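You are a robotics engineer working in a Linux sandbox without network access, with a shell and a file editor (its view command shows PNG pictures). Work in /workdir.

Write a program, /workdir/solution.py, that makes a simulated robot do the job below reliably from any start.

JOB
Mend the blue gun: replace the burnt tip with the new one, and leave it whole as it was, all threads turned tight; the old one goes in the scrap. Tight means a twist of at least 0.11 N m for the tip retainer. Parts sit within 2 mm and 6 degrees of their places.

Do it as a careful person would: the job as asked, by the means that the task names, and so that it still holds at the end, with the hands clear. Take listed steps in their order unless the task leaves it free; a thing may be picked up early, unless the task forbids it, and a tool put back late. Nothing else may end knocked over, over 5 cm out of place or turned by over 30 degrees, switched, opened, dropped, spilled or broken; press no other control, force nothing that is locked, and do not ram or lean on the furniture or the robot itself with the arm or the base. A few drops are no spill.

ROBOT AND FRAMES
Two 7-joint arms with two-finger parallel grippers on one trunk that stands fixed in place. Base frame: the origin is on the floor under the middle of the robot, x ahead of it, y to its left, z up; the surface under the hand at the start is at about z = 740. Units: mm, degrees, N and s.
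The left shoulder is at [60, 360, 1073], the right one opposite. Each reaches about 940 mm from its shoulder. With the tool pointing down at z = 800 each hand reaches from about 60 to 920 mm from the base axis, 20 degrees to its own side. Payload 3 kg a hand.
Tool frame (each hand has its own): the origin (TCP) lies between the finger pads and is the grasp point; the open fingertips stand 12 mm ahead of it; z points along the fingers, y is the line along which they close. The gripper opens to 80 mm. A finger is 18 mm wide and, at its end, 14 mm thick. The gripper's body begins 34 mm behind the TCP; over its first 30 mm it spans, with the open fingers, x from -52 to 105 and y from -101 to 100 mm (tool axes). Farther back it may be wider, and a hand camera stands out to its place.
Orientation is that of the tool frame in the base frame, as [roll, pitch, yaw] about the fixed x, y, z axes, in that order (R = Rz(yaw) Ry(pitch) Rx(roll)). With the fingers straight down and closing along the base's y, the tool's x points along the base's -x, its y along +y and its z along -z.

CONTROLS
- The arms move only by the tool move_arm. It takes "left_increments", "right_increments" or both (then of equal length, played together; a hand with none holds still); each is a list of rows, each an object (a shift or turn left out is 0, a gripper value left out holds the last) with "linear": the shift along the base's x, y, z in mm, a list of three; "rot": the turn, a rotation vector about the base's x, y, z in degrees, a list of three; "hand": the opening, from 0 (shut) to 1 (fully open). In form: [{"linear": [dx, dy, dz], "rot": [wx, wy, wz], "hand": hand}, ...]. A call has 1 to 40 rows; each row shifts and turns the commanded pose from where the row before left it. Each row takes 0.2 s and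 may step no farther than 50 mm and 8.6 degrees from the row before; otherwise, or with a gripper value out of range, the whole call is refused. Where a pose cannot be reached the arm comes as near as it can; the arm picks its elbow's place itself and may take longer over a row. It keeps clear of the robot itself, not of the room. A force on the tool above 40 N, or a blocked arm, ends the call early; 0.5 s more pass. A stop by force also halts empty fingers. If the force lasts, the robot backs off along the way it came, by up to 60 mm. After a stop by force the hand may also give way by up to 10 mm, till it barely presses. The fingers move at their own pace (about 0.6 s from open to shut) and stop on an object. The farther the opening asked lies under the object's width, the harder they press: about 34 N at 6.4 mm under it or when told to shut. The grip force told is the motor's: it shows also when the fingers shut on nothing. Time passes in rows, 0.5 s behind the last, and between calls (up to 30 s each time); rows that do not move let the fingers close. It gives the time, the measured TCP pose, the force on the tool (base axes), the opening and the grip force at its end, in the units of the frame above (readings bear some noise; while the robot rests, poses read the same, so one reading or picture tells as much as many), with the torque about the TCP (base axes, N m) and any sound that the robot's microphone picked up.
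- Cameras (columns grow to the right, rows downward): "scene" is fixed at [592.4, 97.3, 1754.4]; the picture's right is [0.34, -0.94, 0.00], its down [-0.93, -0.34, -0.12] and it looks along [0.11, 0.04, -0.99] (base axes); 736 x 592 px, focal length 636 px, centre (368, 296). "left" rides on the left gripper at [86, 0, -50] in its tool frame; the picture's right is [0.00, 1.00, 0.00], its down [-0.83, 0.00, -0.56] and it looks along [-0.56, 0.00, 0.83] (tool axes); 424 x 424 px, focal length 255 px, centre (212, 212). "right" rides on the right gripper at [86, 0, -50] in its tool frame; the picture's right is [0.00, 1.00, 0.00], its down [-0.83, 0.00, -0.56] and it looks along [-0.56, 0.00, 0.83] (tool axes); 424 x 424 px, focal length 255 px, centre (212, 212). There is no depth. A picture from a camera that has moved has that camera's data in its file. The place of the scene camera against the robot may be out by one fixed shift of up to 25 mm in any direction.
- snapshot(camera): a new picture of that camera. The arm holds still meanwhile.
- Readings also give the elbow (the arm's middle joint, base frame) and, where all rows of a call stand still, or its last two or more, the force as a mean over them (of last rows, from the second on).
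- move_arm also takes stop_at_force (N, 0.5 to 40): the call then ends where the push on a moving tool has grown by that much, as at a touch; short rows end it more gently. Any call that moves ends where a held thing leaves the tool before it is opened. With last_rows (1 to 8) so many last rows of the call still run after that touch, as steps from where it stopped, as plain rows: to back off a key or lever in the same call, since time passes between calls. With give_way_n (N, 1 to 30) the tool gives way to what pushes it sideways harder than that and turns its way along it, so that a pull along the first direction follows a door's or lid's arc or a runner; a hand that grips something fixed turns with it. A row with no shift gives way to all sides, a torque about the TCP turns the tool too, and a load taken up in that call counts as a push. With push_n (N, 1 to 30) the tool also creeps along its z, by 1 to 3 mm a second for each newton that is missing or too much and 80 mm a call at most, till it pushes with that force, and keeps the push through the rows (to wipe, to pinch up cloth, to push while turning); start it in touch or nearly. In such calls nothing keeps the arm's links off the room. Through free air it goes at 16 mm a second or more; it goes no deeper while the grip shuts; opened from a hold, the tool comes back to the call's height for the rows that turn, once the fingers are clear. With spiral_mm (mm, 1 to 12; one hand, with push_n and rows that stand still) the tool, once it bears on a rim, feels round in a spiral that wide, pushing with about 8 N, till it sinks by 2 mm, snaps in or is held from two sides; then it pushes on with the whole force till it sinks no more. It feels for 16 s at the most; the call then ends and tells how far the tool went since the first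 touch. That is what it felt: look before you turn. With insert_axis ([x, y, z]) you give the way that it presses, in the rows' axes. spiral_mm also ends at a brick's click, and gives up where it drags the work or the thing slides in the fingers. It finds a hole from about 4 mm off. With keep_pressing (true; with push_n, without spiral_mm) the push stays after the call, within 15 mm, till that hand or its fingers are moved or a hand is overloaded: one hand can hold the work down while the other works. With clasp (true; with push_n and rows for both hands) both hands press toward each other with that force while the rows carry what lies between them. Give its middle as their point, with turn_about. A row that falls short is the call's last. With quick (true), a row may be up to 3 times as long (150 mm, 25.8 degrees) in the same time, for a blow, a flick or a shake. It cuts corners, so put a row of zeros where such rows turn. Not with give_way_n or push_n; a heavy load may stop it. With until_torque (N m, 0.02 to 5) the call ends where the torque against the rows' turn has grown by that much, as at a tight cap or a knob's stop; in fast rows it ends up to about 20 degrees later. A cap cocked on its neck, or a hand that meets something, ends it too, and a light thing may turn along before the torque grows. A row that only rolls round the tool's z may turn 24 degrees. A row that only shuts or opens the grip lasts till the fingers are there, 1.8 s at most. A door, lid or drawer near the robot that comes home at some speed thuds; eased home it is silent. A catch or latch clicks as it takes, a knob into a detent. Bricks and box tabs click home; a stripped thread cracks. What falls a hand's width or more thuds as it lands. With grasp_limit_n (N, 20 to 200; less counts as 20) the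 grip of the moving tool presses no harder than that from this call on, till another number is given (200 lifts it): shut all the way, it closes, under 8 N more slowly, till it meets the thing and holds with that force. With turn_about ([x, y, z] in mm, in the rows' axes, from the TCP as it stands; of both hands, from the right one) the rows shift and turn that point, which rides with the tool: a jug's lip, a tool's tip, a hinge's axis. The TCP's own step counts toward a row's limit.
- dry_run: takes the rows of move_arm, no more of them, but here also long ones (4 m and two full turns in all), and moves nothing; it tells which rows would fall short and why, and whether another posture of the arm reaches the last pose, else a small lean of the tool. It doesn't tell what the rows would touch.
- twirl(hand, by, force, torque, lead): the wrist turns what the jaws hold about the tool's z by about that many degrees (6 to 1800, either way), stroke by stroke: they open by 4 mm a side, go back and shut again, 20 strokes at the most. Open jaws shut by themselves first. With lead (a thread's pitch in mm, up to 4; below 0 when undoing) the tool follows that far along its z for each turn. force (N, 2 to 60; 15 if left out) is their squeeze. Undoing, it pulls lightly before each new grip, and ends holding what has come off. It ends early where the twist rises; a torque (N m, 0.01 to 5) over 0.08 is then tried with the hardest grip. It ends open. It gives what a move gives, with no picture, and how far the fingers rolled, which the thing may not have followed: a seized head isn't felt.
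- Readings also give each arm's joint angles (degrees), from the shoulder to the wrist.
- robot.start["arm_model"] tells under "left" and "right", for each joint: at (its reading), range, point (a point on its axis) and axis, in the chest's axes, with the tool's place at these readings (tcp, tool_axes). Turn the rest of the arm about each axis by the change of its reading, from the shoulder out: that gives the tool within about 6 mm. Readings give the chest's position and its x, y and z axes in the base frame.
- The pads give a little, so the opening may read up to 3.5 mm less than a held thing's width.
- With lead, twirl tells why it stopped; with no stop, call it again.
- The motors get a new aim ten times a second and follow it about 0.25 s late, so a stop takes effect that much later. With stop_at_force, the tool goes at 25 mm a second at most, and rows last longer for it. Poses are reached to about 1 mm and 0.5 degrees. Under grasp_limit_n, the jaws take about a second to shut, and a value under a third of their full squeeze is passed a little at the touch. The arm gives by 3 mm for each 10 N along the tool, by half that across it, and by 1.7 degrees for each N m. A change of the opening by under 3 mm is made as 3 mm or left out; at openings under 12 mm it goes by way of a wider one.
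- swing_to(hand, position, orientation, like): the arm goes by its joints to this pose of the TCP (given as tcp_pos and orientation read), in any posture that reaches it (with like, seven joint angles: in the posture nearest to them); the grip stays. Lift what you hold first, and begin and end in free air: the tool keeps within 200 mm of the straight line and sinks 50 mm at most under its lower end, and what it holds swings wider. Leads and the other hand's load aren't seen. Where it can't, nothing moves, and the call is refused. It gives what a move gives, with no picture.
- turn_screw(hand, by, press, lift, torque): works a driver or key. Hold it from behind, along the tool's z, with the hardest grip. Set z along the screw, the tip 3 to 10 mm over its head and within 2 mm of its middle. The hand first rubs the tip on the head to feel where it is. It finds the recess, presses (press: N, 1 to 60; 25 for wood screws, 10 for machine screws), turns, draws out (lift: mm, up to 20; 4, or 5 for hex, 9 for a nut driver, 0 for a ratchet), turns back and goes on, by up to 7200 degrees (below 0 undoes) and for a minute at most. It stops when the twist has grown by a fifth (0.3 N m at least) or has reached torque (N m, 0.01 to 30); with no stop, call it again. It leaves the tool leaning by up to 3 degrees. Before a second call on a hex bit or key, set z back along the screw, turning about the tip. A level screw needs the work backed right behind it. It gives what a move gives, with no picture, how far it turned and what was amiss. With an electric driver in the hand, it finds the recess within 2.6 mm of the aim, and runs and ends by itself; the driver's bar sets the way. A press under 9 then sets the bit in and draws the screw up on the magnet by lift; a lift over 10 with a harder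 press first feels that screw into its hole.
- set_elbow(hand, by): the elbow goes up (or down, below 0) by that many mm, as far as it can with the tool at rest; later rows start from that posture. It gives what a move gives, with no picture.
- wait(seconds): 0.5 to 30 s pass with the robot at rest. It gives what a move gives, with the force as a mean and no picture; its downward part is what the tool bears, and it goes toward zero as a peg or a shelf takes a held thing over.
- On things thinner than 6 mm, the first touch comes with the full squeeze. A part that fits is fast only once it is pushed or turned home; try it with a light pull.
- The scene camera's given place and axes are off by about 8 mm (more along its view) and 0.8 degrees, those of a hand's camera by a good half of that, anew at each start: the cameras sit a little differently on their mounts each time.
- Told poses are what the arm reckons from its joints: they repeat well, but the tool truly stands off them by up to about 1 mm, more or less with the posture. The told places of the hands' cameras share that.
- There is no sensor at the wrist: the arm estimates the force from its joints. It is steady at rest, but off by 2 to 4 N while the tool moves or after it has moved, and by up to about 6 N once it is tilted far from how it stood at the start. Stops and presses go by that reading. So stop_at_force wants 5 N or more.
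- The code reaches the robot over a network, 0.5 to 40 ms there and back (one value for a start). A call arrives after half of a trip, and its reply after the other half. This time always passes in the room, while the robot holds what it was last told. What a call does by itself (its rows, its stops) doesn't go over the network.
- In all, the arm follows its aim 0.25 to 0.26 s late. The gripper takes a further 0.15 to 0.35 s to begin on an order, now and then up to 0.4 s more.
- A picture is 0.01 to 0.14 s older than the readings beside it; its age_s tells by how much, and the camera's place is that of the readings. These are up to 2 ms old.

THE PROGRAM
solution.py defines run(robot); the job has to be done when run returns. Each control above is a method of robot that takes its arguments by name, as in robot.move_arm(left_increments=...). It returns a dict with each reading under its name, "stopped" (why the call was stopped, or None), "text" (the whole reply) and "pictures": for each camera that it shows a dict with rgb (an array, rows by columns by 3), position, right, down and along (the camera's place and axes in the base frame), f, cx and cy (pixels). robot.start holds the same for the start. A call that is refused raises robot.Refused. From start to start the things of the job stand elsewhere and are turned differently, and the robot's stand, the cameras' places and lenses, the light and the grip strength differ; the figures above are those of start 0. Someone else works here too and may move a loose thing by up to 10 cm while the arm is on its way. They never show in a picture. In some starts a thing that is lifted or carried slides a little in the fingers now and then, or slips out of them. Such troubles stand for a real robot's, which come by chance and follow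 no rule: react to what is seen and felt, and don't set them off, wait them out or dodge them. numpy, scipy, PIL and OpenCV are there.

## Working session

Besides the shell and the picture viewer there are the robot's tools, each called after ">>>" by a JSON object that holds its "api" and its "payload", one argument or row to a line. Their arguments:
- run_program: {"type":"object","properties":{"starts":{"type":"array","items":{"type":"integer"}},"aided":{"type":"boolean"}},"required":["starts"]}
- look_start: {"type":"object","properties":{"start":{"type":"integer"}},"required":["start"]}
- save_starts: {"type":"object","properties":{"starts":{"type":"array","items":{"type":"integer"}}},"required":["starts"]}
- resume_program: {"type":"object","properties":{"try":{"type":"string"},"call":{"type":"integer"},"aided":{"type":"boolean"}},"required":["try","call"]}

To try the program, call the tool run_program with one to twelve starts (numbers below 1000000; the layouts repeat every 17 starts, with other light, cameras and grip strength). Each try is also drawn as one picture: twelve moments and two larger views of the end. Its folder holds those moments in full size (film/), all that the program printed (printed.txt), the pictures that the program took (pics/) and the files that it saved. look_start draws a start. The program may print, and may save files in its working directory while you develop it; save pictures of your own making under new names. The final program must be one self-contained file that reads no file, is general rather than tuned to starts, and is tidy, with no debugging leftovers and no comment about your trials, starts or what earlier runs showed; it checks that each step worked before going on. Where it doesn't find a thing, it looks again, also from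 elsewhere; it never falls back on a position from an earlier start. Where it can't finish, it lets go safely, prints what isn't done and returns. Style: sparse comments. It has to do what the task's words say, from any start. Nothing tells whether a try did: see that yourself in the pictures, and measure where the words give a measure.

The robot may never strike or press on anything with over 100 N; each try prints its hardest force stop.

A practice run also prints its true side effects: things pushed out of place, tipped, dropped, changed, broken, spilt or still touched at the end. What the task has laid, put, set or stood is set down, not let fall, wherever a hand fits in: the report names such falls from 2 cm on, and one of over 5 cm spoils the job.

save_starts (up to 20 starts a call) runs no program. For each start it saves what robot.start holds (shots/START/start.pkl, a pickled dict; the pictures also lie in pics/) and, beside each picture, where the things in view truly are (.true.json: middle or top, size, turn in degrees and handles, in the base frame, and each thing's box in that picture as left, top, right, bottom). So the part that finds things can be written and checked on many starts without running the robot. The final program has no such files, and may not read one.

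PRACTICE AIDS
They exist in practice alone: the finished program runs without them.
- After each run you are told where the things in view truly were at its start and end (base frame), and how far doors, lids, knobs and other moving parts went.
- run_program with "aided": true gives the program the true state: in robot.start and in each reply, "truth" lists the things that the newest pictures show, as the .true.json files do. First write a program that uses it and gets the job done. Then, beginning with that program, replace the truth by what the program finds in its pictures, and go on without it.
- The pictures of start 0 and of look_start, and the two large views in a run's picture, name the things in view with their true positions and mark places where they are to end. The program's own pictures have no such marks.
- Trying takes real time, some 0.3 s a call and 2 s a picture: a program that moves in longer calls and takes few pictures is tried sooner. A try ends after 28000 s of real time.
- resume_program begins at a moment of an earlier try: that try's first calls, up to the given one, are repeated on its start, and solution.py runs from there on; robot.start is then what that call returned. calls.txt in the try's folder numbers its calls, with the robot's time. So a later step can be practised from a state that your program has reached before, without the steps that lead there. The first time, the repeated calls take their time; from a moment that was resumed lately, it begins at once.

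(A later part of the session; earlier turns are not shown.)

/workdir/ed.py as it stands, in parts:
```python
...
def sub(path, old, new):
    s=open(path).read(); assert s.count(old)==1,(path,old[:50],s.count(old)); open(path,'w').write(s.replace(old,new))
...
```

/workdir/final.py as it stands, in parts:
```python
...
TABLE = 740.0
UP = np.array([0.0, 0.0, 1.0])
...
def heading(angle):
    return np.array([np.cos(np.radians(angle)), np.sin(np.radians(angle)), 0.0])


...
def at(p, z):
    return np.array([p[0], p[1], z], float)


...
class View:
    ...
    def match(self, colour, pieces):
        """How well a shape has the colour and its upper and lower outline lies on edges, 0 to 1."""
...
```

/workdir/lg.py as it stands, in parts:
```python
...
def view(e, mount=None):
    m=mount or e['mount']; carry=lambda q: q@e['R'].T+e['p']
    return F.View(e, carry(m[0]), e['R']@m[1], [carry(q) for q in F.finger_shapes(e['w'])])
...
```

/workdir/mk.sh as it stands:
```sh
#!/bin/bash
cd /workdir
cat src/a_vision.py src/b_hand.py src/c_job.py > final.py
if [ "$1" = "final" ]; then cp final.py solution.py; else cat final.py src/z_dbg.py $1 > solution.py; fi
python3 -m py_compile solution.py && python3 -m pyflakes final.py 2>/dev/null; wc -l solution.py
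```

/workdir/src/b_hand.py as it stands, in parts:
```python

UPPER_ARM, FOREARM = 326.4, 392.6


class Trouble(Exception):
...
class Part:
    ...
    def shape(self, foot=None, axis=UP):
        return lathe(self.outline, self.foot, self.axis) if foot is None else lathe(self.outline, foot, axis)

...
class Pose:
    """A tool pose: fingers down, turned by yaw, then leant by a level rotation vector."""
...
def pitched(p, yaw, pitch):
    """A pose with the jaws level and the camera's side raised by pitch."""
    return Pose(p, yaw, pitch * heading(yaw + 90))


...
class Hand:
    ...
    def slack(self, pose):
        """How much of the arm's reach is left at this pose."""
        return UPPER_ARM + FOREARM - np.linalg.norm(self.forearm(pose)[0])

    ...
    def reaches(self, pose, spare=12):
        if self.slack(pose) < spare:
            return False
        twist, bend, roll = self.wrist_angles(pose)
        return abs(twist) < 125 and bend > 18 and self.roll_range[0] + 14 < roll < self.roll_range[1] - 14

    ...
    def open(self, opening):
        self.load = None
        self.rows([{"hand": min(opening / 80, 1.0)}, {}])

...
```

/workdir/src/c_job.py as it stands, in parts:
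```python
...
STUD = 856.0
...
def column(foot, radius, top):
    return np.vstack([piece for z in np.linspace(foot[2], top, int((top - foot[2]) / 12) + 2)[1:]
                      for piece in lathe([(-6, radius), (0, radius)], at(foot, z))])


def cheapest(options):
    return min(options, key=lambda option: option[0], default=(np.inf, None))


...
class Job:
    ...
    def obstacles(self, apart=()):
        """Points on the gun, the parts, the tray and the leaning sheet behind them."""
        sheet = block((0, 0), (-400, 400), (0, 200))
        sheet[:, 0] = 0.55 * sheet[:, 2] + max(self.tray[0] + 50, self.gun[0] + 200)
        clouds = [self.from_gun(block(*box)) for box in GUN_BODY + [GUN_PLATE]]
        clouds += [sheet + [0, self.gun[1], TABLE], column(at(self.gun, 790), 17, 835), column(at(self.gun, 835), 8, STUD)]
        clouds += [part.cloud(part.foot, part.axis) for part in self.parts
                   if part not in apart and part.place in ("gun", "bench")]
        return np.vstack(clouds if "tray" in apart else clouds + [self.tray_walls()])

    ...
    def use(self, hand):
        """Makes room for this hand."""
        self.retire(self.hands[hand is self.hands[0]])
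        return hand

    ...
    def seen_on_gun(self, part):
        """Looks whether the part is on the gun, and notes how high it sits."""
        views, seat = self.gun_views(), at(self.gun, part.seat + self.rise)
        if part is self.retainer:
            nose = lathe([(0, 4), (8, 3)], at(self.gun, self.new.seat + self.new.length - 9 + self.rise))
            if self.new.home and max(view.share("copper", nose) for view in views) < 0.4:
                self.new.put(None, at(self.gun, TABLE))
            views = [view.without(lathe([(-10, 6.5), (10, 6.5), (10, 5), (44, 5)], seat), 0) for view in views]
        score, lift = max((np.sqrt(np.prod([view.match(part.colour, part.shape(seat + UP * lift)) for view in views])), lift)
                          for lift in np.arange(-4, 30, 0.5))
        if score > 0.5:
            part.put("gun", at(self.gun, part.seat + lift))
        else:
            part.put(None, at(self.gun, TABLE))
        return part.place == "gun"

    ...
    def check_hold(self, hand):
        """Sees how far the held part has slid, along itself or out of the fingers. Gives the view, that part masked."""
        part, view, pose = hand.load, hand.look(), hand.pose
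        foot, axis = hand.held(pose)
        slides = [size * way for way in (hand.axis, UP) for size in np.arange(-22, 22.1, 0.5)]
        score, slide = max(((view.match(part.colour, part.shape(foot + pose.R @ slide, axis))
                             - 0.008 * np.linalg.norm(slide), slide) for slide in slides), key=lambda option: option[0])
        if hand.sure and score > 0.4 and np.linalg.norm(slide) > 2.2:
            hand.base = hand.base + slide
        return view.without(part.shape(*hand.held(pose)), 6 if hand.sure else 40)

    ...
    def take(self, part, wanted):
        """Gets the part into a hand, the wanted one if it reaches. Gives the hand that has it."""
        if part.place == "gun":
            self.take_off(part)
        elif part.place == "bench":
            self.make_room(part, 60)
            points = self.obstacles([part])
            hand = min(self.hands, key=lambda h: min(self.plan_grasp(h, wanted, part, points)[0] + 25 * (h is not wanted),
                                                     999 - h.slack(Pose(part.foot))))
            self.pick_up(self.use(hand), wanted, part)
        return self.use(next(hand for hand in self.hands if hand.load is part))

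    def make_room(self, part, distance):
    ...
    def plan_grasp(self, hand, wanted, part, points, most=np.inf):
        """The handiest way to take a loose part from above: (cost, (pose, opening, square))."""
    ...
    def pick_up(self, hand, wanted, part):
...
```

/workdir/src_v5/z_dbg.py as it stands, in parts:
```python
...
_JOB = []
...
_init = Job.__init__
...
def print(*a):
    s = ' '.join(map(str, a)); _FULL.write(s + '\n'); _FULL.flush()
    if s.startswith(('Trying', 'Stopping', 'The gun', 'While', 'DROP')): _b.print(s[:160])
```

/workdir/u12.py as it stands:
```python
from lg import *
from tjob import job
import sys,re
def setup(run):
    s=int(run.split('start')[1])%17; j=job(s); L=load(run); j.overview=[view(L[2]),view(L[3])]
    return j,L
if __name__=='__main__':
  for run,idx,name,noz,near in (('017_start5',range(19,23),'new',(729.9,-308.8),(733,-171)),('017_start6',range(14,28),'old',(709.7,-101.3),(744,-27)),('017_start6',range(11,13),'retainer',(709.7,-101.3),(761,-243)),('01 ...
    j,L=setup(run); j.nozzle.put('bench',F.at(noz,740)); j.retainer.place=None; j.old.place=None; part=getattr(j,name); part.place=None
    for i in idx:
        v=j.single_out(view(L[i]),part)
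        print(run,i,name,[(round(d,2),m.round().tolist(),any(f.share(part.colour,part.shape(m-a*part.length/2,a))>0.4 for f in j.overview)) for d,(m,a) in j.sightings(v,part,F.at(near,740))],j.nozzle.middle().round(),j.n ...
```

```bash
cd /workdir && sed -n 381,760p src/c_job.py; cat src/z_dbg.py
```

```text
                to_do = 45 + 30 * abs(part.landing(upright)[0]) + (20 + skew / 10) * (skew > 0)
            cost = to_do + (1.0 if part.standing() else 0.3) * abs(pitch) + abs(yaw) / 30
            options += [(cost + off, point, yaw, pitch, not skew) for off, point in points]
        yield from sorted(options, key=lambda option: option[0])

        # In a tight place: any hold, also off to one side, so that a closing finger rakes the part out.
        places = [(0.5, 0)] if part.standing() else [(0.5, 0), (0.28, 5), (0.72, 5), (0.1, 10), (0.9, 10)]
        rakes = np.linspace(-1, 1, 5) * (37 - part.radius)
        yield from sorted(((150 + off + abs(rake) / 2 + abs(pitch) / 5 + abs(yaw) / 30,
                            part.foot + part.axis * part.length * along + rake * heading(yaw + 90), yaw, pitch, False)
                           for (along, off), rake, yaw, pitch in itertools.product(
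                               places, rakes, range(-210, 211, 15), (0, 15, -20, 30, 50))), key=lambda option: option[0])

    def plan_grasp(self, hand, wanted, part, points, most=np.inf):
        """The handiest way to take a loose part from above: (cost, (pose, opening, square))."""
        own = part.cloud(part.foot, part.axis)
        points = points[np.linalg.norm((points - part.middle())[:, :2], axis=1) < 320]
        best = (most, None)
        for plain, point, yaw, pitch, square in self.grasps(part, hand is wanted):
            if plain > best[0]:
                break
            pose = pitched(point, yaw, pitch)
            pose = pose.moved(-4 * pose.R[:, 2])
            if not hand.reaches(pose, 5):
                continue
            between_pads = own[abs((own - point) @ heading(yaw)) < 7, 2]
            for opening in np.unique(np.minimum(part.width + np.array((9, 16) if square else (16, 32, 80)), 80)):
                under = pose.carry(corners((-9, 9), np.linspace(-1, 1, 7) * (opening / 2 + 15), [11]))
                floor = max(between_pads.min(), self.ground(under).max()) + 1.2
                grasp = pose.at_height(max(pose.p[2], floor + lowest(pose, opening)))
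                shallow = max(floor + 2 - between_pads.mean(), 0)
                inner = clearance(grasp, opening, own)
                if shallow > part.width / 2 or inner < 1.5 or any(grasp.like(bad) for bad in part.barred):
                    continue
                outer = hand.gap(grasp, opening, points)
                if outer > 0.5 and all(clearance(grasp, w, points) > 0.5 for w in np.arange(part.width, opening, 24)):
                    cost = plain + 10 * shallow + 2 * max(6.5 - inner, 0) + 2 * max(12 - outer, 0) + 4 * max(4 - outer, 0)
                    best = cheapest([best, (cost, (grasp, opening, square))])
        return best

    def surroundings(self, views, part):
        """The known obstacles, and whatever else is seen to lie near the part."""
        points, taken, _ = clutter(views, part.middle(), 120, part.shape())
        loose = points[taken & ~self.on_plate(points, 14) & ~self.in_tray(points, -8)]
        return np.vstack([self.obstacles([part]), loose + UP * 8, loose + UP * 22])

    def pick_up(self, hand, wanted, part):
        points = self.surroundings(self.locate(hand, part), part)
        for _ in range(8):
            plan = self.plan_grasp(hand, wanted, part, points)[1] or self.plan_grasp(hand, wanted, part, self.obstacles([part]))[1]
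            if plan is None:
                break
            pose, opening, square = plan
            part.barred.append(pose)
            if hand.can_follow(pose.at_height(HOVER), pose) and self.approach(hand, part, pose, opening):
                return self.close_on(hand, part, pose, opening, square)
        part.barred = []
        self.make_room(part, 130)
        raise Trouble(f"the {part.name} could not be reached")

    def approach(self, hand, part, pose, opening):
        """Takes a last look from just above; tells whether the part is the way round that it was thought to be."""
        above = pose.at_height(np.vstack(part.shape())[:, 2].max() + 14 + lowest(pose, opening))
        self.travel(hand, above, opening)
        hand.settle(above)
        view = self.single_out(hand.look(), part)
        if view.shows(part.cloud(part.foot, part.axis)).mean() > 0.6 and len(part.barred) < 4:
            shift, score = fit([view], part.colour, lambda x: part.shape(part.foot + at(x, 0), part.axis), [0, 0])
            if score < 0.4 or flat(shift) > 6:
                raise Trouble(f"the {part.name} is not where it was")
        if part is self.retainer and not part.standing() and narrow_end([view], part) @ part.axis < 0:
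            part.lay(part.middle(), -part.axis)
            return False
        return True

    def close_on(self, hand, part, pose, opening, square):
        if not (self.lower_round(hand, pose, 7) and hand.shut_on(part, square)):
            raise Trouble(f"the fingers missed the {part.name}")
        hand.sure &= part.true_to_bench()
        if hand.feel(hand.aim.moved(UP * 12), 14, 3):
            hand.open(opening)
            raise Trouble(f"the {part.name} is caught on something")
        part.place, part.barred = "hand", []

    # Putting down

    def free_spots(self, part, hands, extra):
        """Bare places within reach of the hands, the handiest first: clear of the bench's edge and the other parts."""
        points, taken, seen = clutter(self.overview, self.gun, 320)
        for view in extra:
            _, now_taken, now_seen = clutter([view], self.gun, 320)
            taken = np.where(now_seen, now_taken, taken)
        side = int(round(np.sqrt(len(points))))
        room = 4 * cv2.distanceTransform((seen & ~taken).reshape(side, side).astype(np.uint8), cv2.DIST_L2, 5).ravel()
        far = np.max([np.linalg.norm((points - hand.shoulder)[:, :2], axis=1) for hand in hands], 0)
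        edge = points[:, 0] - points[room > 36, 0].min(initial=999)
        cost = np.linalg.norm(points - at(self.gun, TABLE), axis=1) + 4 * np.maximum(58 - room, 0)
        cost += 2 * np.maximum(100 - edge, 0) + np.maximum(160 - edge, 0) + 3 * np.maximum(far - 710, 0)
        for other in self.parts:
            if other is not part and other.place == "bench":
                apart = 150 if self.nozzle in (part, other) else 80
                cost += 8 * np.maximum(apart - np.linalg.norm(points - at(other.middle(), TABLE), axis=1), 0)
        usable = (room > 30) & (far < 785)
        spots = []
        for point in points[usable][np.argsort(cost[usable])]:
            if len(spots) < 40 and all(flat(point - spot) > 20 for spot in spots):
                spots.append(point)
        return spots

    def plan_park(self, hand, taker, extra):
        """A pose that rests the held part on the bench, handy for the hand that takes it next, and its axis there."""
        part, points, laid = hand.load, self.obstacles([hand.load]), copy.copy(hand.load)
        quarters, pitch = part.landing(hand.pitch)
        best = (np.inf, None)
        for rank, spot in enumerate(self.free_spots(part, (hand, taker), extra)):
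            for yaw in (0, 30, -30, 60, -60, 90, -90, 120, -120, 150, -150, 180, -180):
                pose = pitched(np.zeros(3), yaw, pitch)
                pose = pose.to(at(spot - pose.carry(hand.base + hand.axis * part.length / 2), TABLE + hand.hang(pose)))
                cost = 3 * rank + abs(yaw) / 30
                if (cost < best[0] and hand.reaches(pose, 15) and hand.gap(pose, hand.opening + 20, points) > 15
                        and not any(pose.like(bad) for bad in part.barred)):
                    axis = pitched(spot, yaw, hand.pitch - 90 * quarters).R @ hand.axis
                    laid.lay(spot, axis)
                    self.bed(laid)
                    no_change = flat(spot - part.middle()) < 25 and axis @ part.axis > 0.9
                    cost += self.plan_grasp(taker, taker, laid, points, 140)[0] + 60 * no_change
                    best = cheapest([best, (cost, (pose, laid.foot, laid.axis))])
        if best[1] is None:
            raise Trouble(f"there is no free place for the {part.name}")
        return best[1]

    def park(self, hand, taker=None):
        part, extra = hand.load, []
        for _ in range(4):
            pose, foot, axis = self.plan_park(hand, taker or hand, extra)
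            self.travel(hand, pose.at_height(max(self.safe_height(hand, pose, pose), pose.p[2] + 165)))
            part.barred.append(pose)
            extra.append(self.check_hold(hand))
            if clutter(extra[-1:], foot + axis * part.length / 2, 24)[1].sum() < 8:
                break
        pose = pose.at_height(TABLE + hand.hang(pose))
        hand.lower(pose.moved(UP * 18))
        hand.settle(pose.moved(UP * 18))
        hand.feel(pose.moved(-UP * 12), 6, 1.5)
        if hand.pose.p[2] > pose.p[2] + 3:
            hand.feel(pose.moved(-UP * 12), 8, 1.5)
        hand.open(hand.opening + 20)
        part.put("bench", foot, axis)
        part.barred, part.spin = [], part.spin + pose.yaw
        hand.go(hand.aim.moved(UP * 50), 15)

    def plan_scrap(self, hand):
        """The plainest pose that brings the burnt tip to the tray's floor, leaning out if need be: (cost, pose)."""
        held = hand.load is self.old
        tip = np.vstack(self.old.shape(*((hand.base, hand.axis) if held else (UP * self.old.grip, -UP))))
        opening = 12 + (hand.opening if held else self.old.width)
        points = self.obstacles([part for part in self.parts if part.place == "gun"] + ["tray"])
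        walls = self.tray_walls()
        out = bearing(at(self.tray, 0) - hand.shoulder)
        best = (np.inf, None)
        for high, lean, swing, roll in itertools.product((0, 4, 8, 14), range(0, 36, 5), (0, -20, 20),
                                                         range(-180, 100, 15)):
            plain = 5 * high + 0.6 * lean + abs(swing) / 10 + abs(roll) / 40
            if plain > best[0] or (swing and not lean):
                continue
            pose = Pose(np.zeros(3), out + hand.sign * roll, -lean * heading(out + swing + 90))
            shape = pose.carry(tip)
            low = shape[shape[:, 2] < shape[:, 2].min() + 8].mean(0)
            height = TABLE + 4 + high - shape[:, 2].min()
            if height - lowest(pose, opening) < TABLE + 4:
                continue
            for far, aside in itertools.product((6, 0, -7, -14), (0, -10, 10)):
                pose = pose.to(at(self.tray - low + heading(out) * far + heading(out + 90) * aside, height))
                cost = plain + (6 - far) / 3 + abs(aside) / 5
                if cost < best[0] and hand.reaches(pose, 9) and self.in_tray(pose.carry(tip), 4).all():
                    inside = clearance(pose, opening, walls)
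                    outside = clearance(pose, opening, points) if inside > 4 else 0
                    cost += 2 * max(9 - inside, 0) + 2 * max(16 - outside, 0)
                    if outside > 8:
                        best = cheapest([best, (cost, pose)])
        return best

    def scrap(self, hand, pose):
        self.travel(hand, pose.at_height(self.safe_height(hand, pose, pose)))
        score, tray = spot_tray(self.check_hold(hand), self.tray)
        if score < 0.8:
            self.find_tray(self.tray)
            raise Trouble("the scrap tray is not seen where it was")
        moved, self.tray = flat(tray - self.tray), tray
        pose = self.plan_scrap(hand)[1]
        if moved > 8 or pose is None:
            raise Trouble("the scrap tray has moved")
        self.travel(hand, pose.moved(UP * 20))
        if hand.feel(pose, 6, 2) and hand.pose.p[2] > pose.p[2] + 12 and hand.feel(pose, 8, 2):
            raise Trouble("the fingers met something above the tray's floor")
        hand.open(hand.opening + 12)
        if not self.seen_in_tray():
            raise Trouble("the burnt tip is not seen in the tray")

    # Building up

    def leaning_poses(self, hand):
        """Ways to turn a leaning hand at the gun so that its load is upright, the most at ease first."""
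        points, options = self.obstacles([hand.load]), []
        for yaw in range(-240, 241, 15):
            pose = pitched(self.gun, yaw, hand.pitch)
            pose = pose.to(at(self.gun, hand.load.seat) - pose.R @ hand.base)
            gap = hand.gap(pose, 80, points)
            if gap > 4 and hand.reaches(pose) and hand.reaches(pose.moved(UP * 110)):
                twist, bend, roll = hand.wrist_angles(pose)
                strain = max(70 - hand.slack(pose), 0) / 2 + max(50 - bend, 0) + max(abs(twist) - 90, 0)
                options.append((strain + 3 * max(18 - gap, 0) + (abs(roll) + abs(yaw - hand.aim.yaw)) / 15, pose))
        return [pose for _, pose in sorted(options, key=lambda option: option[0])]

    def gun_pose(self, hand):
        if abs(hand.pitch) < 8:
            as_before = pitched(self.gun + UP * 60, (180 - self.nozzle.spin) % 360 - 180, hand.pitch)
            return as_before if hand.load is self.nozzle and hand.reaches(as_before) else pitched(self.gun, 0, hand.pitch)
        for pose in self.leaning_poses(hand)[:6]:
            above = pose.at_height(self.safe_height(hand, hand.aim, pose))
            if hand.aim.p[2] < above.p[2] - 3:
                hand.go(hand.aim.at_height(above.p[2]), 25)
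            if hand.can_follow(above, pose):
                return pose
        self.park(hand)
        raise Trouble("the gun cannot be reached with that hold")

    def set_on(self, hand, rest, leeway):
        """Lowers the held part along the gun's axis till its foot rests at about that height, and lets go."""
        part, pose = hand.load, self.gun_pose(hand)
        top = STUD if part is self.new else self.new.seat + self.new.length

        def foot_at(z, aside=0):
            return pose.to(at(self.gun, z) + aside - pose.R @ hand.base)

        for pokes in POKES:
            self.travel(hand, foot_at(top + 25, 30 * pose.R[:, 1] * hand.sign))
            self.check_hold(hand)
            if -hand.base @ hand.axis > part.length + 1:
                break
            hand.lower(foot_at(top + 16))
            clear = top + 5
            for aside in pokes:
                hand.lower(foot_at(clear, aside))
                hand.settle(foot_at(clear, aside))
                if clear < rest + 20 or not hand.feel(foot_at(rest + 10, aside), 8, 3):
                    hand.feel(foot_at(rest - 6, aside), 6, 1.5)
                foot = hand.held(hand.pose)[0][2]
                if foot < rest + leeway:
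                    hand.open(part.width + 20)
                    part.put("gun", at(self.gun, foot))
                    return
                clear = foot + 3
                hand.go(foot_at(clear, aside))
            hand.go(foot_at(top + 25, aside), 5)
        self.park(hand)
        raise Trouble(f"the {part.name} does not go on")

    def mount(self, part, rest, leeway):
        """Brings the part nearer to resting on the gun; tells whether it is there."""
        if part.place != "gun":
            hand = self.take(part, self.worker)
            if hand is not self.worker or not self.fit_for_use(part, hand.pitch, hand.sure):
                self.park(hand, self.worker)
                return False
            self.set_on(hand, rest, leeway)
            if not self.seen_on_gun(part):
                raise Trouble(f"the {part.name} is not on the gun")
        return True

    def seat_tip(self, part):
        if self.mount(part, part.seat, 2.5):
            if part.foot[2] > part.seat + 3:
                self.take_off(part)
                raise Trouble("the new tip is not seated")
            part.home = True

    def screw_on(self, part):
        if not self.mount(part, part.seat + 3, 8.5) or not self.new.home:
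            return
        part.foot = at(self.gun, part.seat + 3)
        hand = self.grip_on_gun(part)
        hand.load = None
        turned = stops = 0
        while turned < 3000 and stops < 4:
            rolled, stopped = hand.twirl(by=90 if stops else 1400, force=25, lead=1.0, torque=TWIST)
            turned += abs(rolled)
            stops += bool(stopped) or abs(rolled) < 45
            if "rose" in stopped and stops > 1 and abs(rolled) < 40 and turned > 600:
                hand.open(part.width + 20)
                part.home = self.seen_on_gun(part) and part.foot[2] < part.seat + 2.5
                break
        if not part.home:
            if part.place == "gun":
                self.take_off(part)
            raise Trouble("the retainer does not tighten")

    def click_on(self, part):
        if not self.mount(part, part.seat + 10, 4):
            return
        hand = self.grip_on_gun(part)
        for _ in range(3):
            reply = hand.rows([{}] * 12, push_n=30)
            if "snap" in reply["text"] or hand.held(hand.pose)[0][2] < part.seat + 0.5:
                break
        hand.open(part.width + 20)
        part.home = self.seen_on_gun(part) and part.foot[2] < part.seat + 2
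        if not part.home:
            raise Trouble("the nozzle is not home")

    # The job

    def set_aside(self, part):
        self.park(self.take(part, self.worker), self.worker)

    def discard(self, part):
        wanted = min(self.hands, key=lambda h: min(self.plan_scrap(h)[0], 200) + 40 * (h is not self.worker))
        hand = self.take(part, wanted)
        pose = self.plan_scrap(hand)[1] if hand is wanted else None
        if pose is None:
            self.park(hand, wanted)
        else:
            self.scrap(hand, pose)

    def to_do(self):
        """What is left of the job, from how things stand: (words, step, part)."""
        steps = [(f"find the {part.name}", self.trace, part) for part in self.parts if part.place is None]
        if not self.new.home:
            steps += [(f"set the {part.name} aside", self.set_aside, part)
                      for part in (self.nozzle, self.retainer) if part.place != "bench"]
        if self.old.place != "scrap":
            steps.append(("put the burnt tip in the scrap", self.discard, self.old))
        return steps + [step for step in (("seat the new tip", self.seat_tip, self.new),
                                          ("screw the retainer tight", self.screw_on, self.retainer),
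                                          ("click the nozzle on", self.click_on, self.nozzle)) if not step[2].home]

    def work(self):
        """Does the next step till none is left; one that fails is begun afresh from what is seen."""
        tries = dict.fromkeys(self.parts, 0)
        while steps := self.to_do():
            _, step, part = steps[0]
            tries[part] += 1
            if tries[part] > 30:
                raise Trouble(f"the {part.name} could not be brought to its place")
            try:
                step(part)
            except Lost:
                raise
            except Trouble as trouble:
                print(f"Trying again: {trouble}.")

    def run(self):
        try:
            self.survey()
            self.measure_gun()
            self.work()
            print("The gun is mended.")
        except (Trouble, self.robot.Refused) as trouble:
            print(f"Stopping: {trouble}. Not done: " + ", ".join(step[0] for step in self.to_do()) + ".")
        self.leave()

    def leave(self):
        for hand in self.hands:
            for action in ((self.park,) if hand.load else ()) + (self.retire,):
                try:
                    action(hand)
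                except (Trouble, self.robot.Refused) as trouble:
                    print(f"While clearing the hands: {trouble}.")


def run(robot):
    Job(robot).run()


# ---------------- practice logging (not part of the final program)
import pickle as _pk, sys as _sys
np.set_printoptions(precision=1, suppress=True, linewidth=220)
_LOG = [0]; _TRUTH = {}; _NOW = {}
_NAMES = {'nozzle': 'gas nozzle', 'retainer': 'tip retainer', 'burnt tip': 'burnt tip', 'new tip': 'new tip'}
def _who():
    f = _sys._getframe(2); names = []
    while f:
        n = f.f_code.co_name
        if n in Job.__dict__ and n not in ('run', 'work', 'travel', 'use', 'look_from', 'take', 'mount'): names.append(n)
        f = f.f_back
    return '/'.join(names[1::-1])
_call = Hand.call; _N = [0]
_JOB = []
def _dcall(self, control, **a):
    r = _call(self, control, **a); _N[0] += 1
    s = self.side
    rows = a.get(s + '_increments')
    opt = ' '.join(f'{k[:6]}={v}' for k, v in a.items() if 'increments' not in k and k != 'hand')
    extra = [l for l in r['text'].split('\n') if not l.startswith(('left_', 'right_', 'chest', 'clock', 'left joints', 'right joints', 'hardest press', 'stops so far'))]
    extra = ['STOP' if 'changed by as much' in e else e[:130] for e in extra]
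    P = self.pose
    print(f"#{_N[0]} {r['clock']:.0f}s {s[0].upper()} {_who()} n{len(rows or [])} {opt} p{P.p} y{P.yaw:.0f} l{P.lean[:2]} f{np.array(r[s + '_wrist_force']).round()} w{r[s + '_opening']} J{np.round(r[s + '_joint angles'][4:]).astype(int)}", *extra)
    if 'left the' in (r['stopped'] or '') or (self.load and self.opening < self.load.width - 3.5): self.look()
    return r
Hand.call = _dcall
_cf = Hand.can_follow
def _dcf(self, *g):
    r = _cf(self, *g); _N[0] += 1; print('   dry', round(g[-1].yaw), r); return r
Hand.can_follow = _dcf
_look = Hand.look
def _dlook(self, picture=None):
    truth = None
    if picture is None:
        r = self.robot.snapshot(camera=self.side); picture = r['pictures'][self.side]; truth = r.get('truth'); _N[0] += 1
    v = _look(self, picture); P = self.pose
    e = dict(picture, rgb=cv2.imencode('.png', picture['rgb'])[1], p=P.p, R=P.R, w=self.opening, name=_who(), truth=truth, mount=self.mount, side=self.side, t=self.readings['clock'], load=self.load and self.load.name, base=self.base, axis=self.axis)
    with open('log.pkl', 'ab') as f: _pk.dump(e, f)
    line = f"   PIC {_LOG[0]} {_who()}"; _LOG[0] += 1; _NOW.clear()
    for t in truth or []:
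        if t['name'] in ('gas nozzle', 'tip retainer', 'burnt tip', 'new tip', 'scrap', 'tip holder'):
            now = (tuple(int(c) for c in t.get('centre', t.get('top'))), t.get('tilt')); _NOW[t['name']] = now
            if _TRUTH.get(t['name']) != now: line += f" | {t['name']} {now[0]} tilt {now[1]} yaw {t['yaw']:.0f}"
            _TRUTH[t['name']] = now
    print(line)
    return v
Hand.look = _dlook
def _err(part, middle):
    t = _TRUTH.get(_NAMES[part.name])
    return f"{part.name} at {middle} err {middle - t[0] if t else None} true tilt {t and t[1]}"
def _wrap(name, show):
    f = getattr(Job, name)
    def g(self, *a, **k):
        r = f(self, *a, **k)
        print('   >>', name, show(self, a, r))
        return r
    setattr(Job, name, g)
def _hold(j, a, r):
    h = a[0]; foot, axis = h.held(h.pose)
    return f"base {h.base} pitch {h.pitch:.0f} sure {h.sure} " + _err(h.load, foot + axis * h.load.length / 2)
_wrap('survey', lambda j, a, r: f"{j.gun} {j.handle:.0f} tray {j.tray} tip {j.new.foot} {j.worker.side}")
_wrap('measure_gun', lambda j, a, r: f"{np.round(j.gun, 2).tolist()} {j.rise:.2f}")
_wrap('locate', lambda j, a, r: f"axis {a[1].axis.round(2).tolist()} " + _err(a[1], a[1].middle()))
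_wrap('seen_on_gun', lambda j, a, r: f"{a[0].name} {r} {a[0].foot[2] - a[0].seat:.1f}")
_wrap('seen_in_tray', lambda j, a, r: r)
_wrap('check_hold', _hold)
_wrap('find', lambda j, a, r: _err(a[0], a[0].middle()))
_wrap('gun_pose', lambda j, a, r: f"yaw {r.yaw:.0f} lean {flat(r.lean):.0f} J{np.round(a[0].wrist_angles(r))}")
_wrap('approach', lambda j, a, r: r)
_init = Job.__init__
def _dinit(self, robot):
    _init(self, robot); _JOB.append(self)
Job.__init__ = _dinit
_close = Job.close_on
def _dclose(self, hand, part, pose, opening, square):
    print(f"   >> grasp {hand.side} {part.name} p{pose.p} yaw {pose.yaw:.0f} pitch {pose.lean @ heading(pose.yaw + 90):.0f} open {opening:.0f} square {square}")
    return _close(self, hand, part, pose, opening, square)
Job.close_on = _dclose
_wrap('plan_park', lambda j, a, r: f"p{r[0].p} yaw {r[0].yaw:.0f} lean {flat(r[0].lean):.0f} axis {r[2]}")
import builtins as _b
_FULL = open('full.txt', 'w')
def print(*a):
    s = ' '.join(map(str, a)); _FULL.write(s + '\n'); _FULL.flush()
    if s.startswith(('Trying', 'Stopping', 'The gun', 'While', 'DROP')): _b.print(s[:160])
```

```bash
cd /workdir && cp -r src src_v6 && cat ed.py && ./mk.sh && awk 'length > 120 {print FILENAME": "FNR": "length}' src/a_vision.py src/b_hand.py src/c_job.py; python3 -m pyflakes final.py; cat tnom.py
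```

```text
A,B,C,D='src/a_vision.py','src/b_hand.py','src/c_job.py','src/z_dbg.py'
def sub(path, old, new):
    s=open(path).read(); assert s.count(old)==1,(path,old[:50],s.count(old)); open(path,'w').write(s.replace(old,new))
def span(path, a, b, new):
    s=open(path).read(); i=s.index(a); k=s.index(b,i); open(path,'w').write(s[:i]+new+s[k:])
1566 solution.py
src/c_job.py: 57: 123
src/c_job.py: 266: 125
src/c_job.py: 308: 122
src/c_job.py: 392: 121
src/c_job.py: 417: 122
src/c_job.py: 430: 131
src/c_job.py: 598: 122
from u12 import *
import multiprocessing as mp
RUNS=[f'020_start{n}' for n in range(200,212)]+['017_start8','017_start9','016_start10','019_start11','019_start12']
def hold(j,h,part,pose,square=True):
    axis,middle=part.axis@pose.R,(part.middle()-pose.p)@pose.R*[1,0,1]
    h.load,h.axis=part,F.unit(axis*[1,not square,1]); h.base=middle-h.axis*part.length/2; h.sure=square
    j.readings[h.side+'_opening']=part.width; part.place='hand'
def park(j,h,taker):
    part=h.load; pose,foot,axis=j.plan_park(h,taker,[]); part.put('bench',foot,axis); h.load=None
    return f"{part.name[:3]}>{foot[:2].round().astype(int)}"
def take(j,part,wanted):
    pts=j.obstacles([part])
    h=min(j.hands,key=lambda h:min(j.plan_grasp(h,wanted,part,pts)[0]+25*(h is not wanted),999-h.slack(F.Pose(part.foot))))
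    c,p=j.plan_grasp(h,wanted,part,pts); hold(j,h,part,p[0],p[2]); return h,f"{h.side[0]}{c:.0f}"
def one(run):
    j,L=setup(run); w=j.worker; out=[f"L{int(run.split('start')[1])%17} {w.side[0]} g{j.gun[:2].astype(int)}"]
    try:
        for part in j.parts[:2]:
            hold(j,w,part,F.Pose(part.foot+F.UP*part.grip)); out.append(park(j,w,w))
        wanted=min(j.hands,key=lambda h:min(j.plan_scrap(h)[0],200)+40*(h is not w))
        hold(j,w,j.old,F.Pose(j.old.foot+F.UP*j.old.grip))
        if wanted is not w:
            out.append(park(j,w,wanted)); h,s=take(j,j.old,wanted); out.append(s); assert h is wanted
        out.append(f"scrap{j.plan_scrap(wanted)[0]:.0f}"); wanted.load=None; j.old.place='scrap'
        for part in (j.new,j.retainer,j.nozzle):
            for k in range(4):
                h,s=take(j,part,w); out.append(s)
                if h is w and j.fit_for_use(part,h.pitch,h.sure): break
                out.append(park(j,h,w))
            w.load=None; part.put('gun',F.at(j.gun,part.seat))
    except Exception as e: out.append('FAIL '+repr(e))
    return ' '.join(out)
if __name__=='__main__':
    for r in mp.Pool(2).map(one,RUNS): print(r)
python3.13: No module named pyflakes
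```

```bash
cd /workdir && cat > e8.py <<'EOF'
from ed import *
sub(C,'''        clouds += [sheet + [0, self.gun[1], TABLE], column(at(self.gun, 790), 17, 835), column(at(self.gun, 835), 8, STUD)]
''','''        clouds += [column(at(self.gun, 790), 17, 835), column(at(self.gun, 835), 8, STUD)]
        clouds.append(sheet + [0, self.gun[1], TABLE])
''')
sub(C,'''        score, lift = max((np.sqrt(np.prod([view.match(part.colour, part.shape(seat + UP * lift)) for view in views])), lift)
                          for lift in np.arange(-4, 30, 0.5))
        if score > 0.5:
''','''        score, lift = max((np.prod([view.match(part.colour, part.shape(seat + UP * lift)) for view in views]), lift)
                          for lift in np.arange(-4, 30, 0.5))
        if score > 0.25:
''')
sub(C,'''        slides = [size * way for way in (hand.axis, UP) for size in np.arange(-22, 22.1, 0.5)]
''','''        slides = [size * way for way in (hand.axis, ALONG_FINGERS) for size in np.arange(-22, 22.1, 0.5)]
''')
sub(B,'''UPPER_ARM, FOREARM = 326.4, 392.6
''','''UPPER_ARM, FOREARM = 326.4, 392.6
ALONG_FINGERS = np.array([0.0, 0.0, 1.0])
''')
sub(C,'''            points = self.obstacles([part])
            hand = min(self.hands, key=lambda h: min(self.plan_grasp(h, wanted, part, points)[0] + 25 * (h is not wanted),
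                                                     999 - h.slack(Pose(part.foot))))
            self.pick_up(self.use(hand), wanted, part)
        return self.use(next(hand for hand in self.hands if hand.load is part))
''','''            self.pick_up(self.use(min(self.hands, key=lambda hand: self.effort(hand, wanted, part))), wanted, part)
        return self.use(next(hand for hand in self.hands if hand.load is part))

    def effort(self, hand, wanted, part):
        cost = self.plan_grasp(hand, wanted, part, self.obstacles([part]))[0] + 25 * (hand is not wanted)
        return min(cost, 999 - hand.slack(Pose(part.foot)))
''')
sub(C,'''        yield from sorted(((150 + off + abs(rake) / 2 + abs(pitch) / 5 + abs(yaw) / 30,
                            part.foot + part.axis * part.length * along + rake * heading(yaw + 90), yaw, pitch, False)
                           for (along, off), rake, yaw, pitch in itertools.product(
                               places, rakes, range(-210, 211, 15), (0, 15, -20, 30, 50))), key=lambda option: option[0])
''','''        ways = itertools.product(places, rakes, range(-210, 211, 15), (0, 15, -20, 30, 50))
        options = [(150 + off + abs(rake) / 2 + abs(pitch) / 5 + abs(yaw) / 30,
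                    part.foot + part.axis * part.length * along + rake * heading(yaw + 90), yaw, pitch, False)
                   for (along, off), rake, yaw, pitch in ways]
        yield from sorted(options, key=lambda option: option[0])
''')
sub(C,'''                    cost = plain + 10 * shallow + 2 * max(6.5 - inner, 0) + 2 * max(12 - outer, 0) + 4 * max(4 - outer, 0)
                    best = cheapest([best, (cost, (grasp, opening, square))])
''','''                    tight = 2 * max(6.5 - inner, 0) + 2 * max(12 - outer, 0) + 4 * max(4 - outer, 0)
                    best = cheapest([best, (plain + 10 * shallow + tight, (grasp, opening, square))])
''')
sub(C,'''            plan = self.plan_grasp(hand, wanted, part, points)[1] or self.plan_grasp(hand, wanted, part, self.obstacles([part]))[1]
''','''            plan = (self.plan_grasp(hand, wanted, part, points)[1]
                    or self.plan_grasp(hand, wanted, part, self.obstacles([part]))[1])
''')
sub(C,'''            return as_before if hand.load is self.nozzle and hand.reaches(as_before) else pitched(self.gun, 0, hand.pitch)
''','''            if hand.load is self.nozzle and hand.reaches(as_before):
                return as_before
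            return pitched(self.gun, 0, hand.pitch)
''')
sub(D,'''_JOB = []
''','')
sub(D,'''_init = Job.__init__
def _dinit(self, robot):
    _init(self, robot); _JOB.append(self)
Job.__init__ = _dinit
''','')
EOF
grep -n "_JOB" drop2.py drop.py | head; python3 e8.py && ./mk.sh && awk 'length > 120 {print FILENAME": "FNR": "length}' src/a_vision.py src/b_hand.py src/c_job.py
cat > lint.py <<'EOF'
import ast,sys,collections,re
src=open('final.py').read(); t=ast.parse(src)
for f in ast.walk(t):
    if isinstance(f,ast.FunctionDef):
        st=set(); ld=set()
        for n in ast.walk(f):
            if isinstance(n,ast.Name): (st if isinstance(n.ctx,ast.Store) else ld).add(n.id)
        args={a.arg for a in f.args.args}
        un=(st|args)-ld-{'_','self'}
        if un: print('unused in',f.name,un)
words=collections.Counter(re.findall(r'\w+',src))
for f in ast.walk(t):
    if isinstance(f,(ast.FunctionDef,ast.ClassDef)) and words[f.name]<2: print('never used',f.name)
    if isinstance(f,ast.Attribute) and isinstance(f.ctx,ast.Store) and words[f.attr]<2: print('attr never used',f.attr)
for n in t.body:
    if isinstance(n,ast.Assign):
        for x in ast.walk(n.targets[0]):
            if isinstance(x,ast.Name) and words[x.id]<2: print('const never used',x.id)
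EOF
python3 lint.py
```

```text
drop2.py:11:        mids = [m for m in mids if hand.reaches(m) and hand.gap(m, 80, _JOB[0].obstacles([part])) > 10 and m.p[2] - lowest(m, 80) > 748]
1568 solution.py
```

```bash
cd /workdir && python3 - <<'EOF'
s=open('drop2.py').read()
open('drop2.py','w').write('''_JOB = []
_init = Job.__init__
def _dinit(self, robot):
    _init(self, robot); _JOB.append(self)
Job.__init__ = _dinit
'''+s)
EOF
./mk.sh && timeout 550 python3 tnom.py
```

```text
1568 solution.py
L13 l g[730  90] noz>[670  22] ret>[634 178] scrap15 r45 new>[ 598 -110] l0 l0 l6
L14 r g[730 -60] noz>[ 734 -240] ret>[646   4] scrap3 r0 r0 r5
L15 r g[730  40] noz>[702 -52] ret>[ 730 -200] scrap31 r0 r0 r6
L16 l g[730  90] noz>[642 110] ret>[654 298] scrap14 l15 l0 l5
L0 l g[730  90] noz>[650 298] ret>[654  38] bur>[618 -34] r0 scrap20 l0 l0 l5
L1 l g[730  90] noz>[642  50] ret>[638 202] bur>[574 -86] r0 scrap21 l0 l0 l5
L2 r g[780 -60] noz>[ 764 -252] ret>[688 -32] scrap12 r0 r0 r5
L3 r g[730 -10] noz>[738 -94] ret>[ 722 -242] scrap6 r0 r0 r6
L4 l g[730  90] noz>[638 142] ret>[658 -46] scrap13 l2 l0 l5
L5 r g[ 730 -210] noz>[ 746 -298] ret>[ 638 -182] scrap6 r23 r0 r6
L6 r g[730 -10] noz>[ 722 -106] ret>[ 722 -258] scrap9 r0 r0 r6
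L7 l g[730  90] noz>[638 142] ret>[654 294] bur>[742 -10] r2 scrap11 l0 l0 l5
L8 l g[730  90] noz>[646  58] ret>[638 210] scrap16 l16 l0 l5
L9 r g[730 -10] noz>[ 770 -134] ret>[618  34] scrap17 r0 r0 r5
L10 l g[730  90] noz>[642  98] ret>[658 318] scrap15 r45 new>[754  -2] l1 l0 l5
L11 l g[730 -10] noz>[634  66] ret>[658 226] scrap24 l0 l0 l5
L12 r g[ 730 -110] noz>[ 734 -194] ret>[642 -74] scrap15 r0 r0 r7
```

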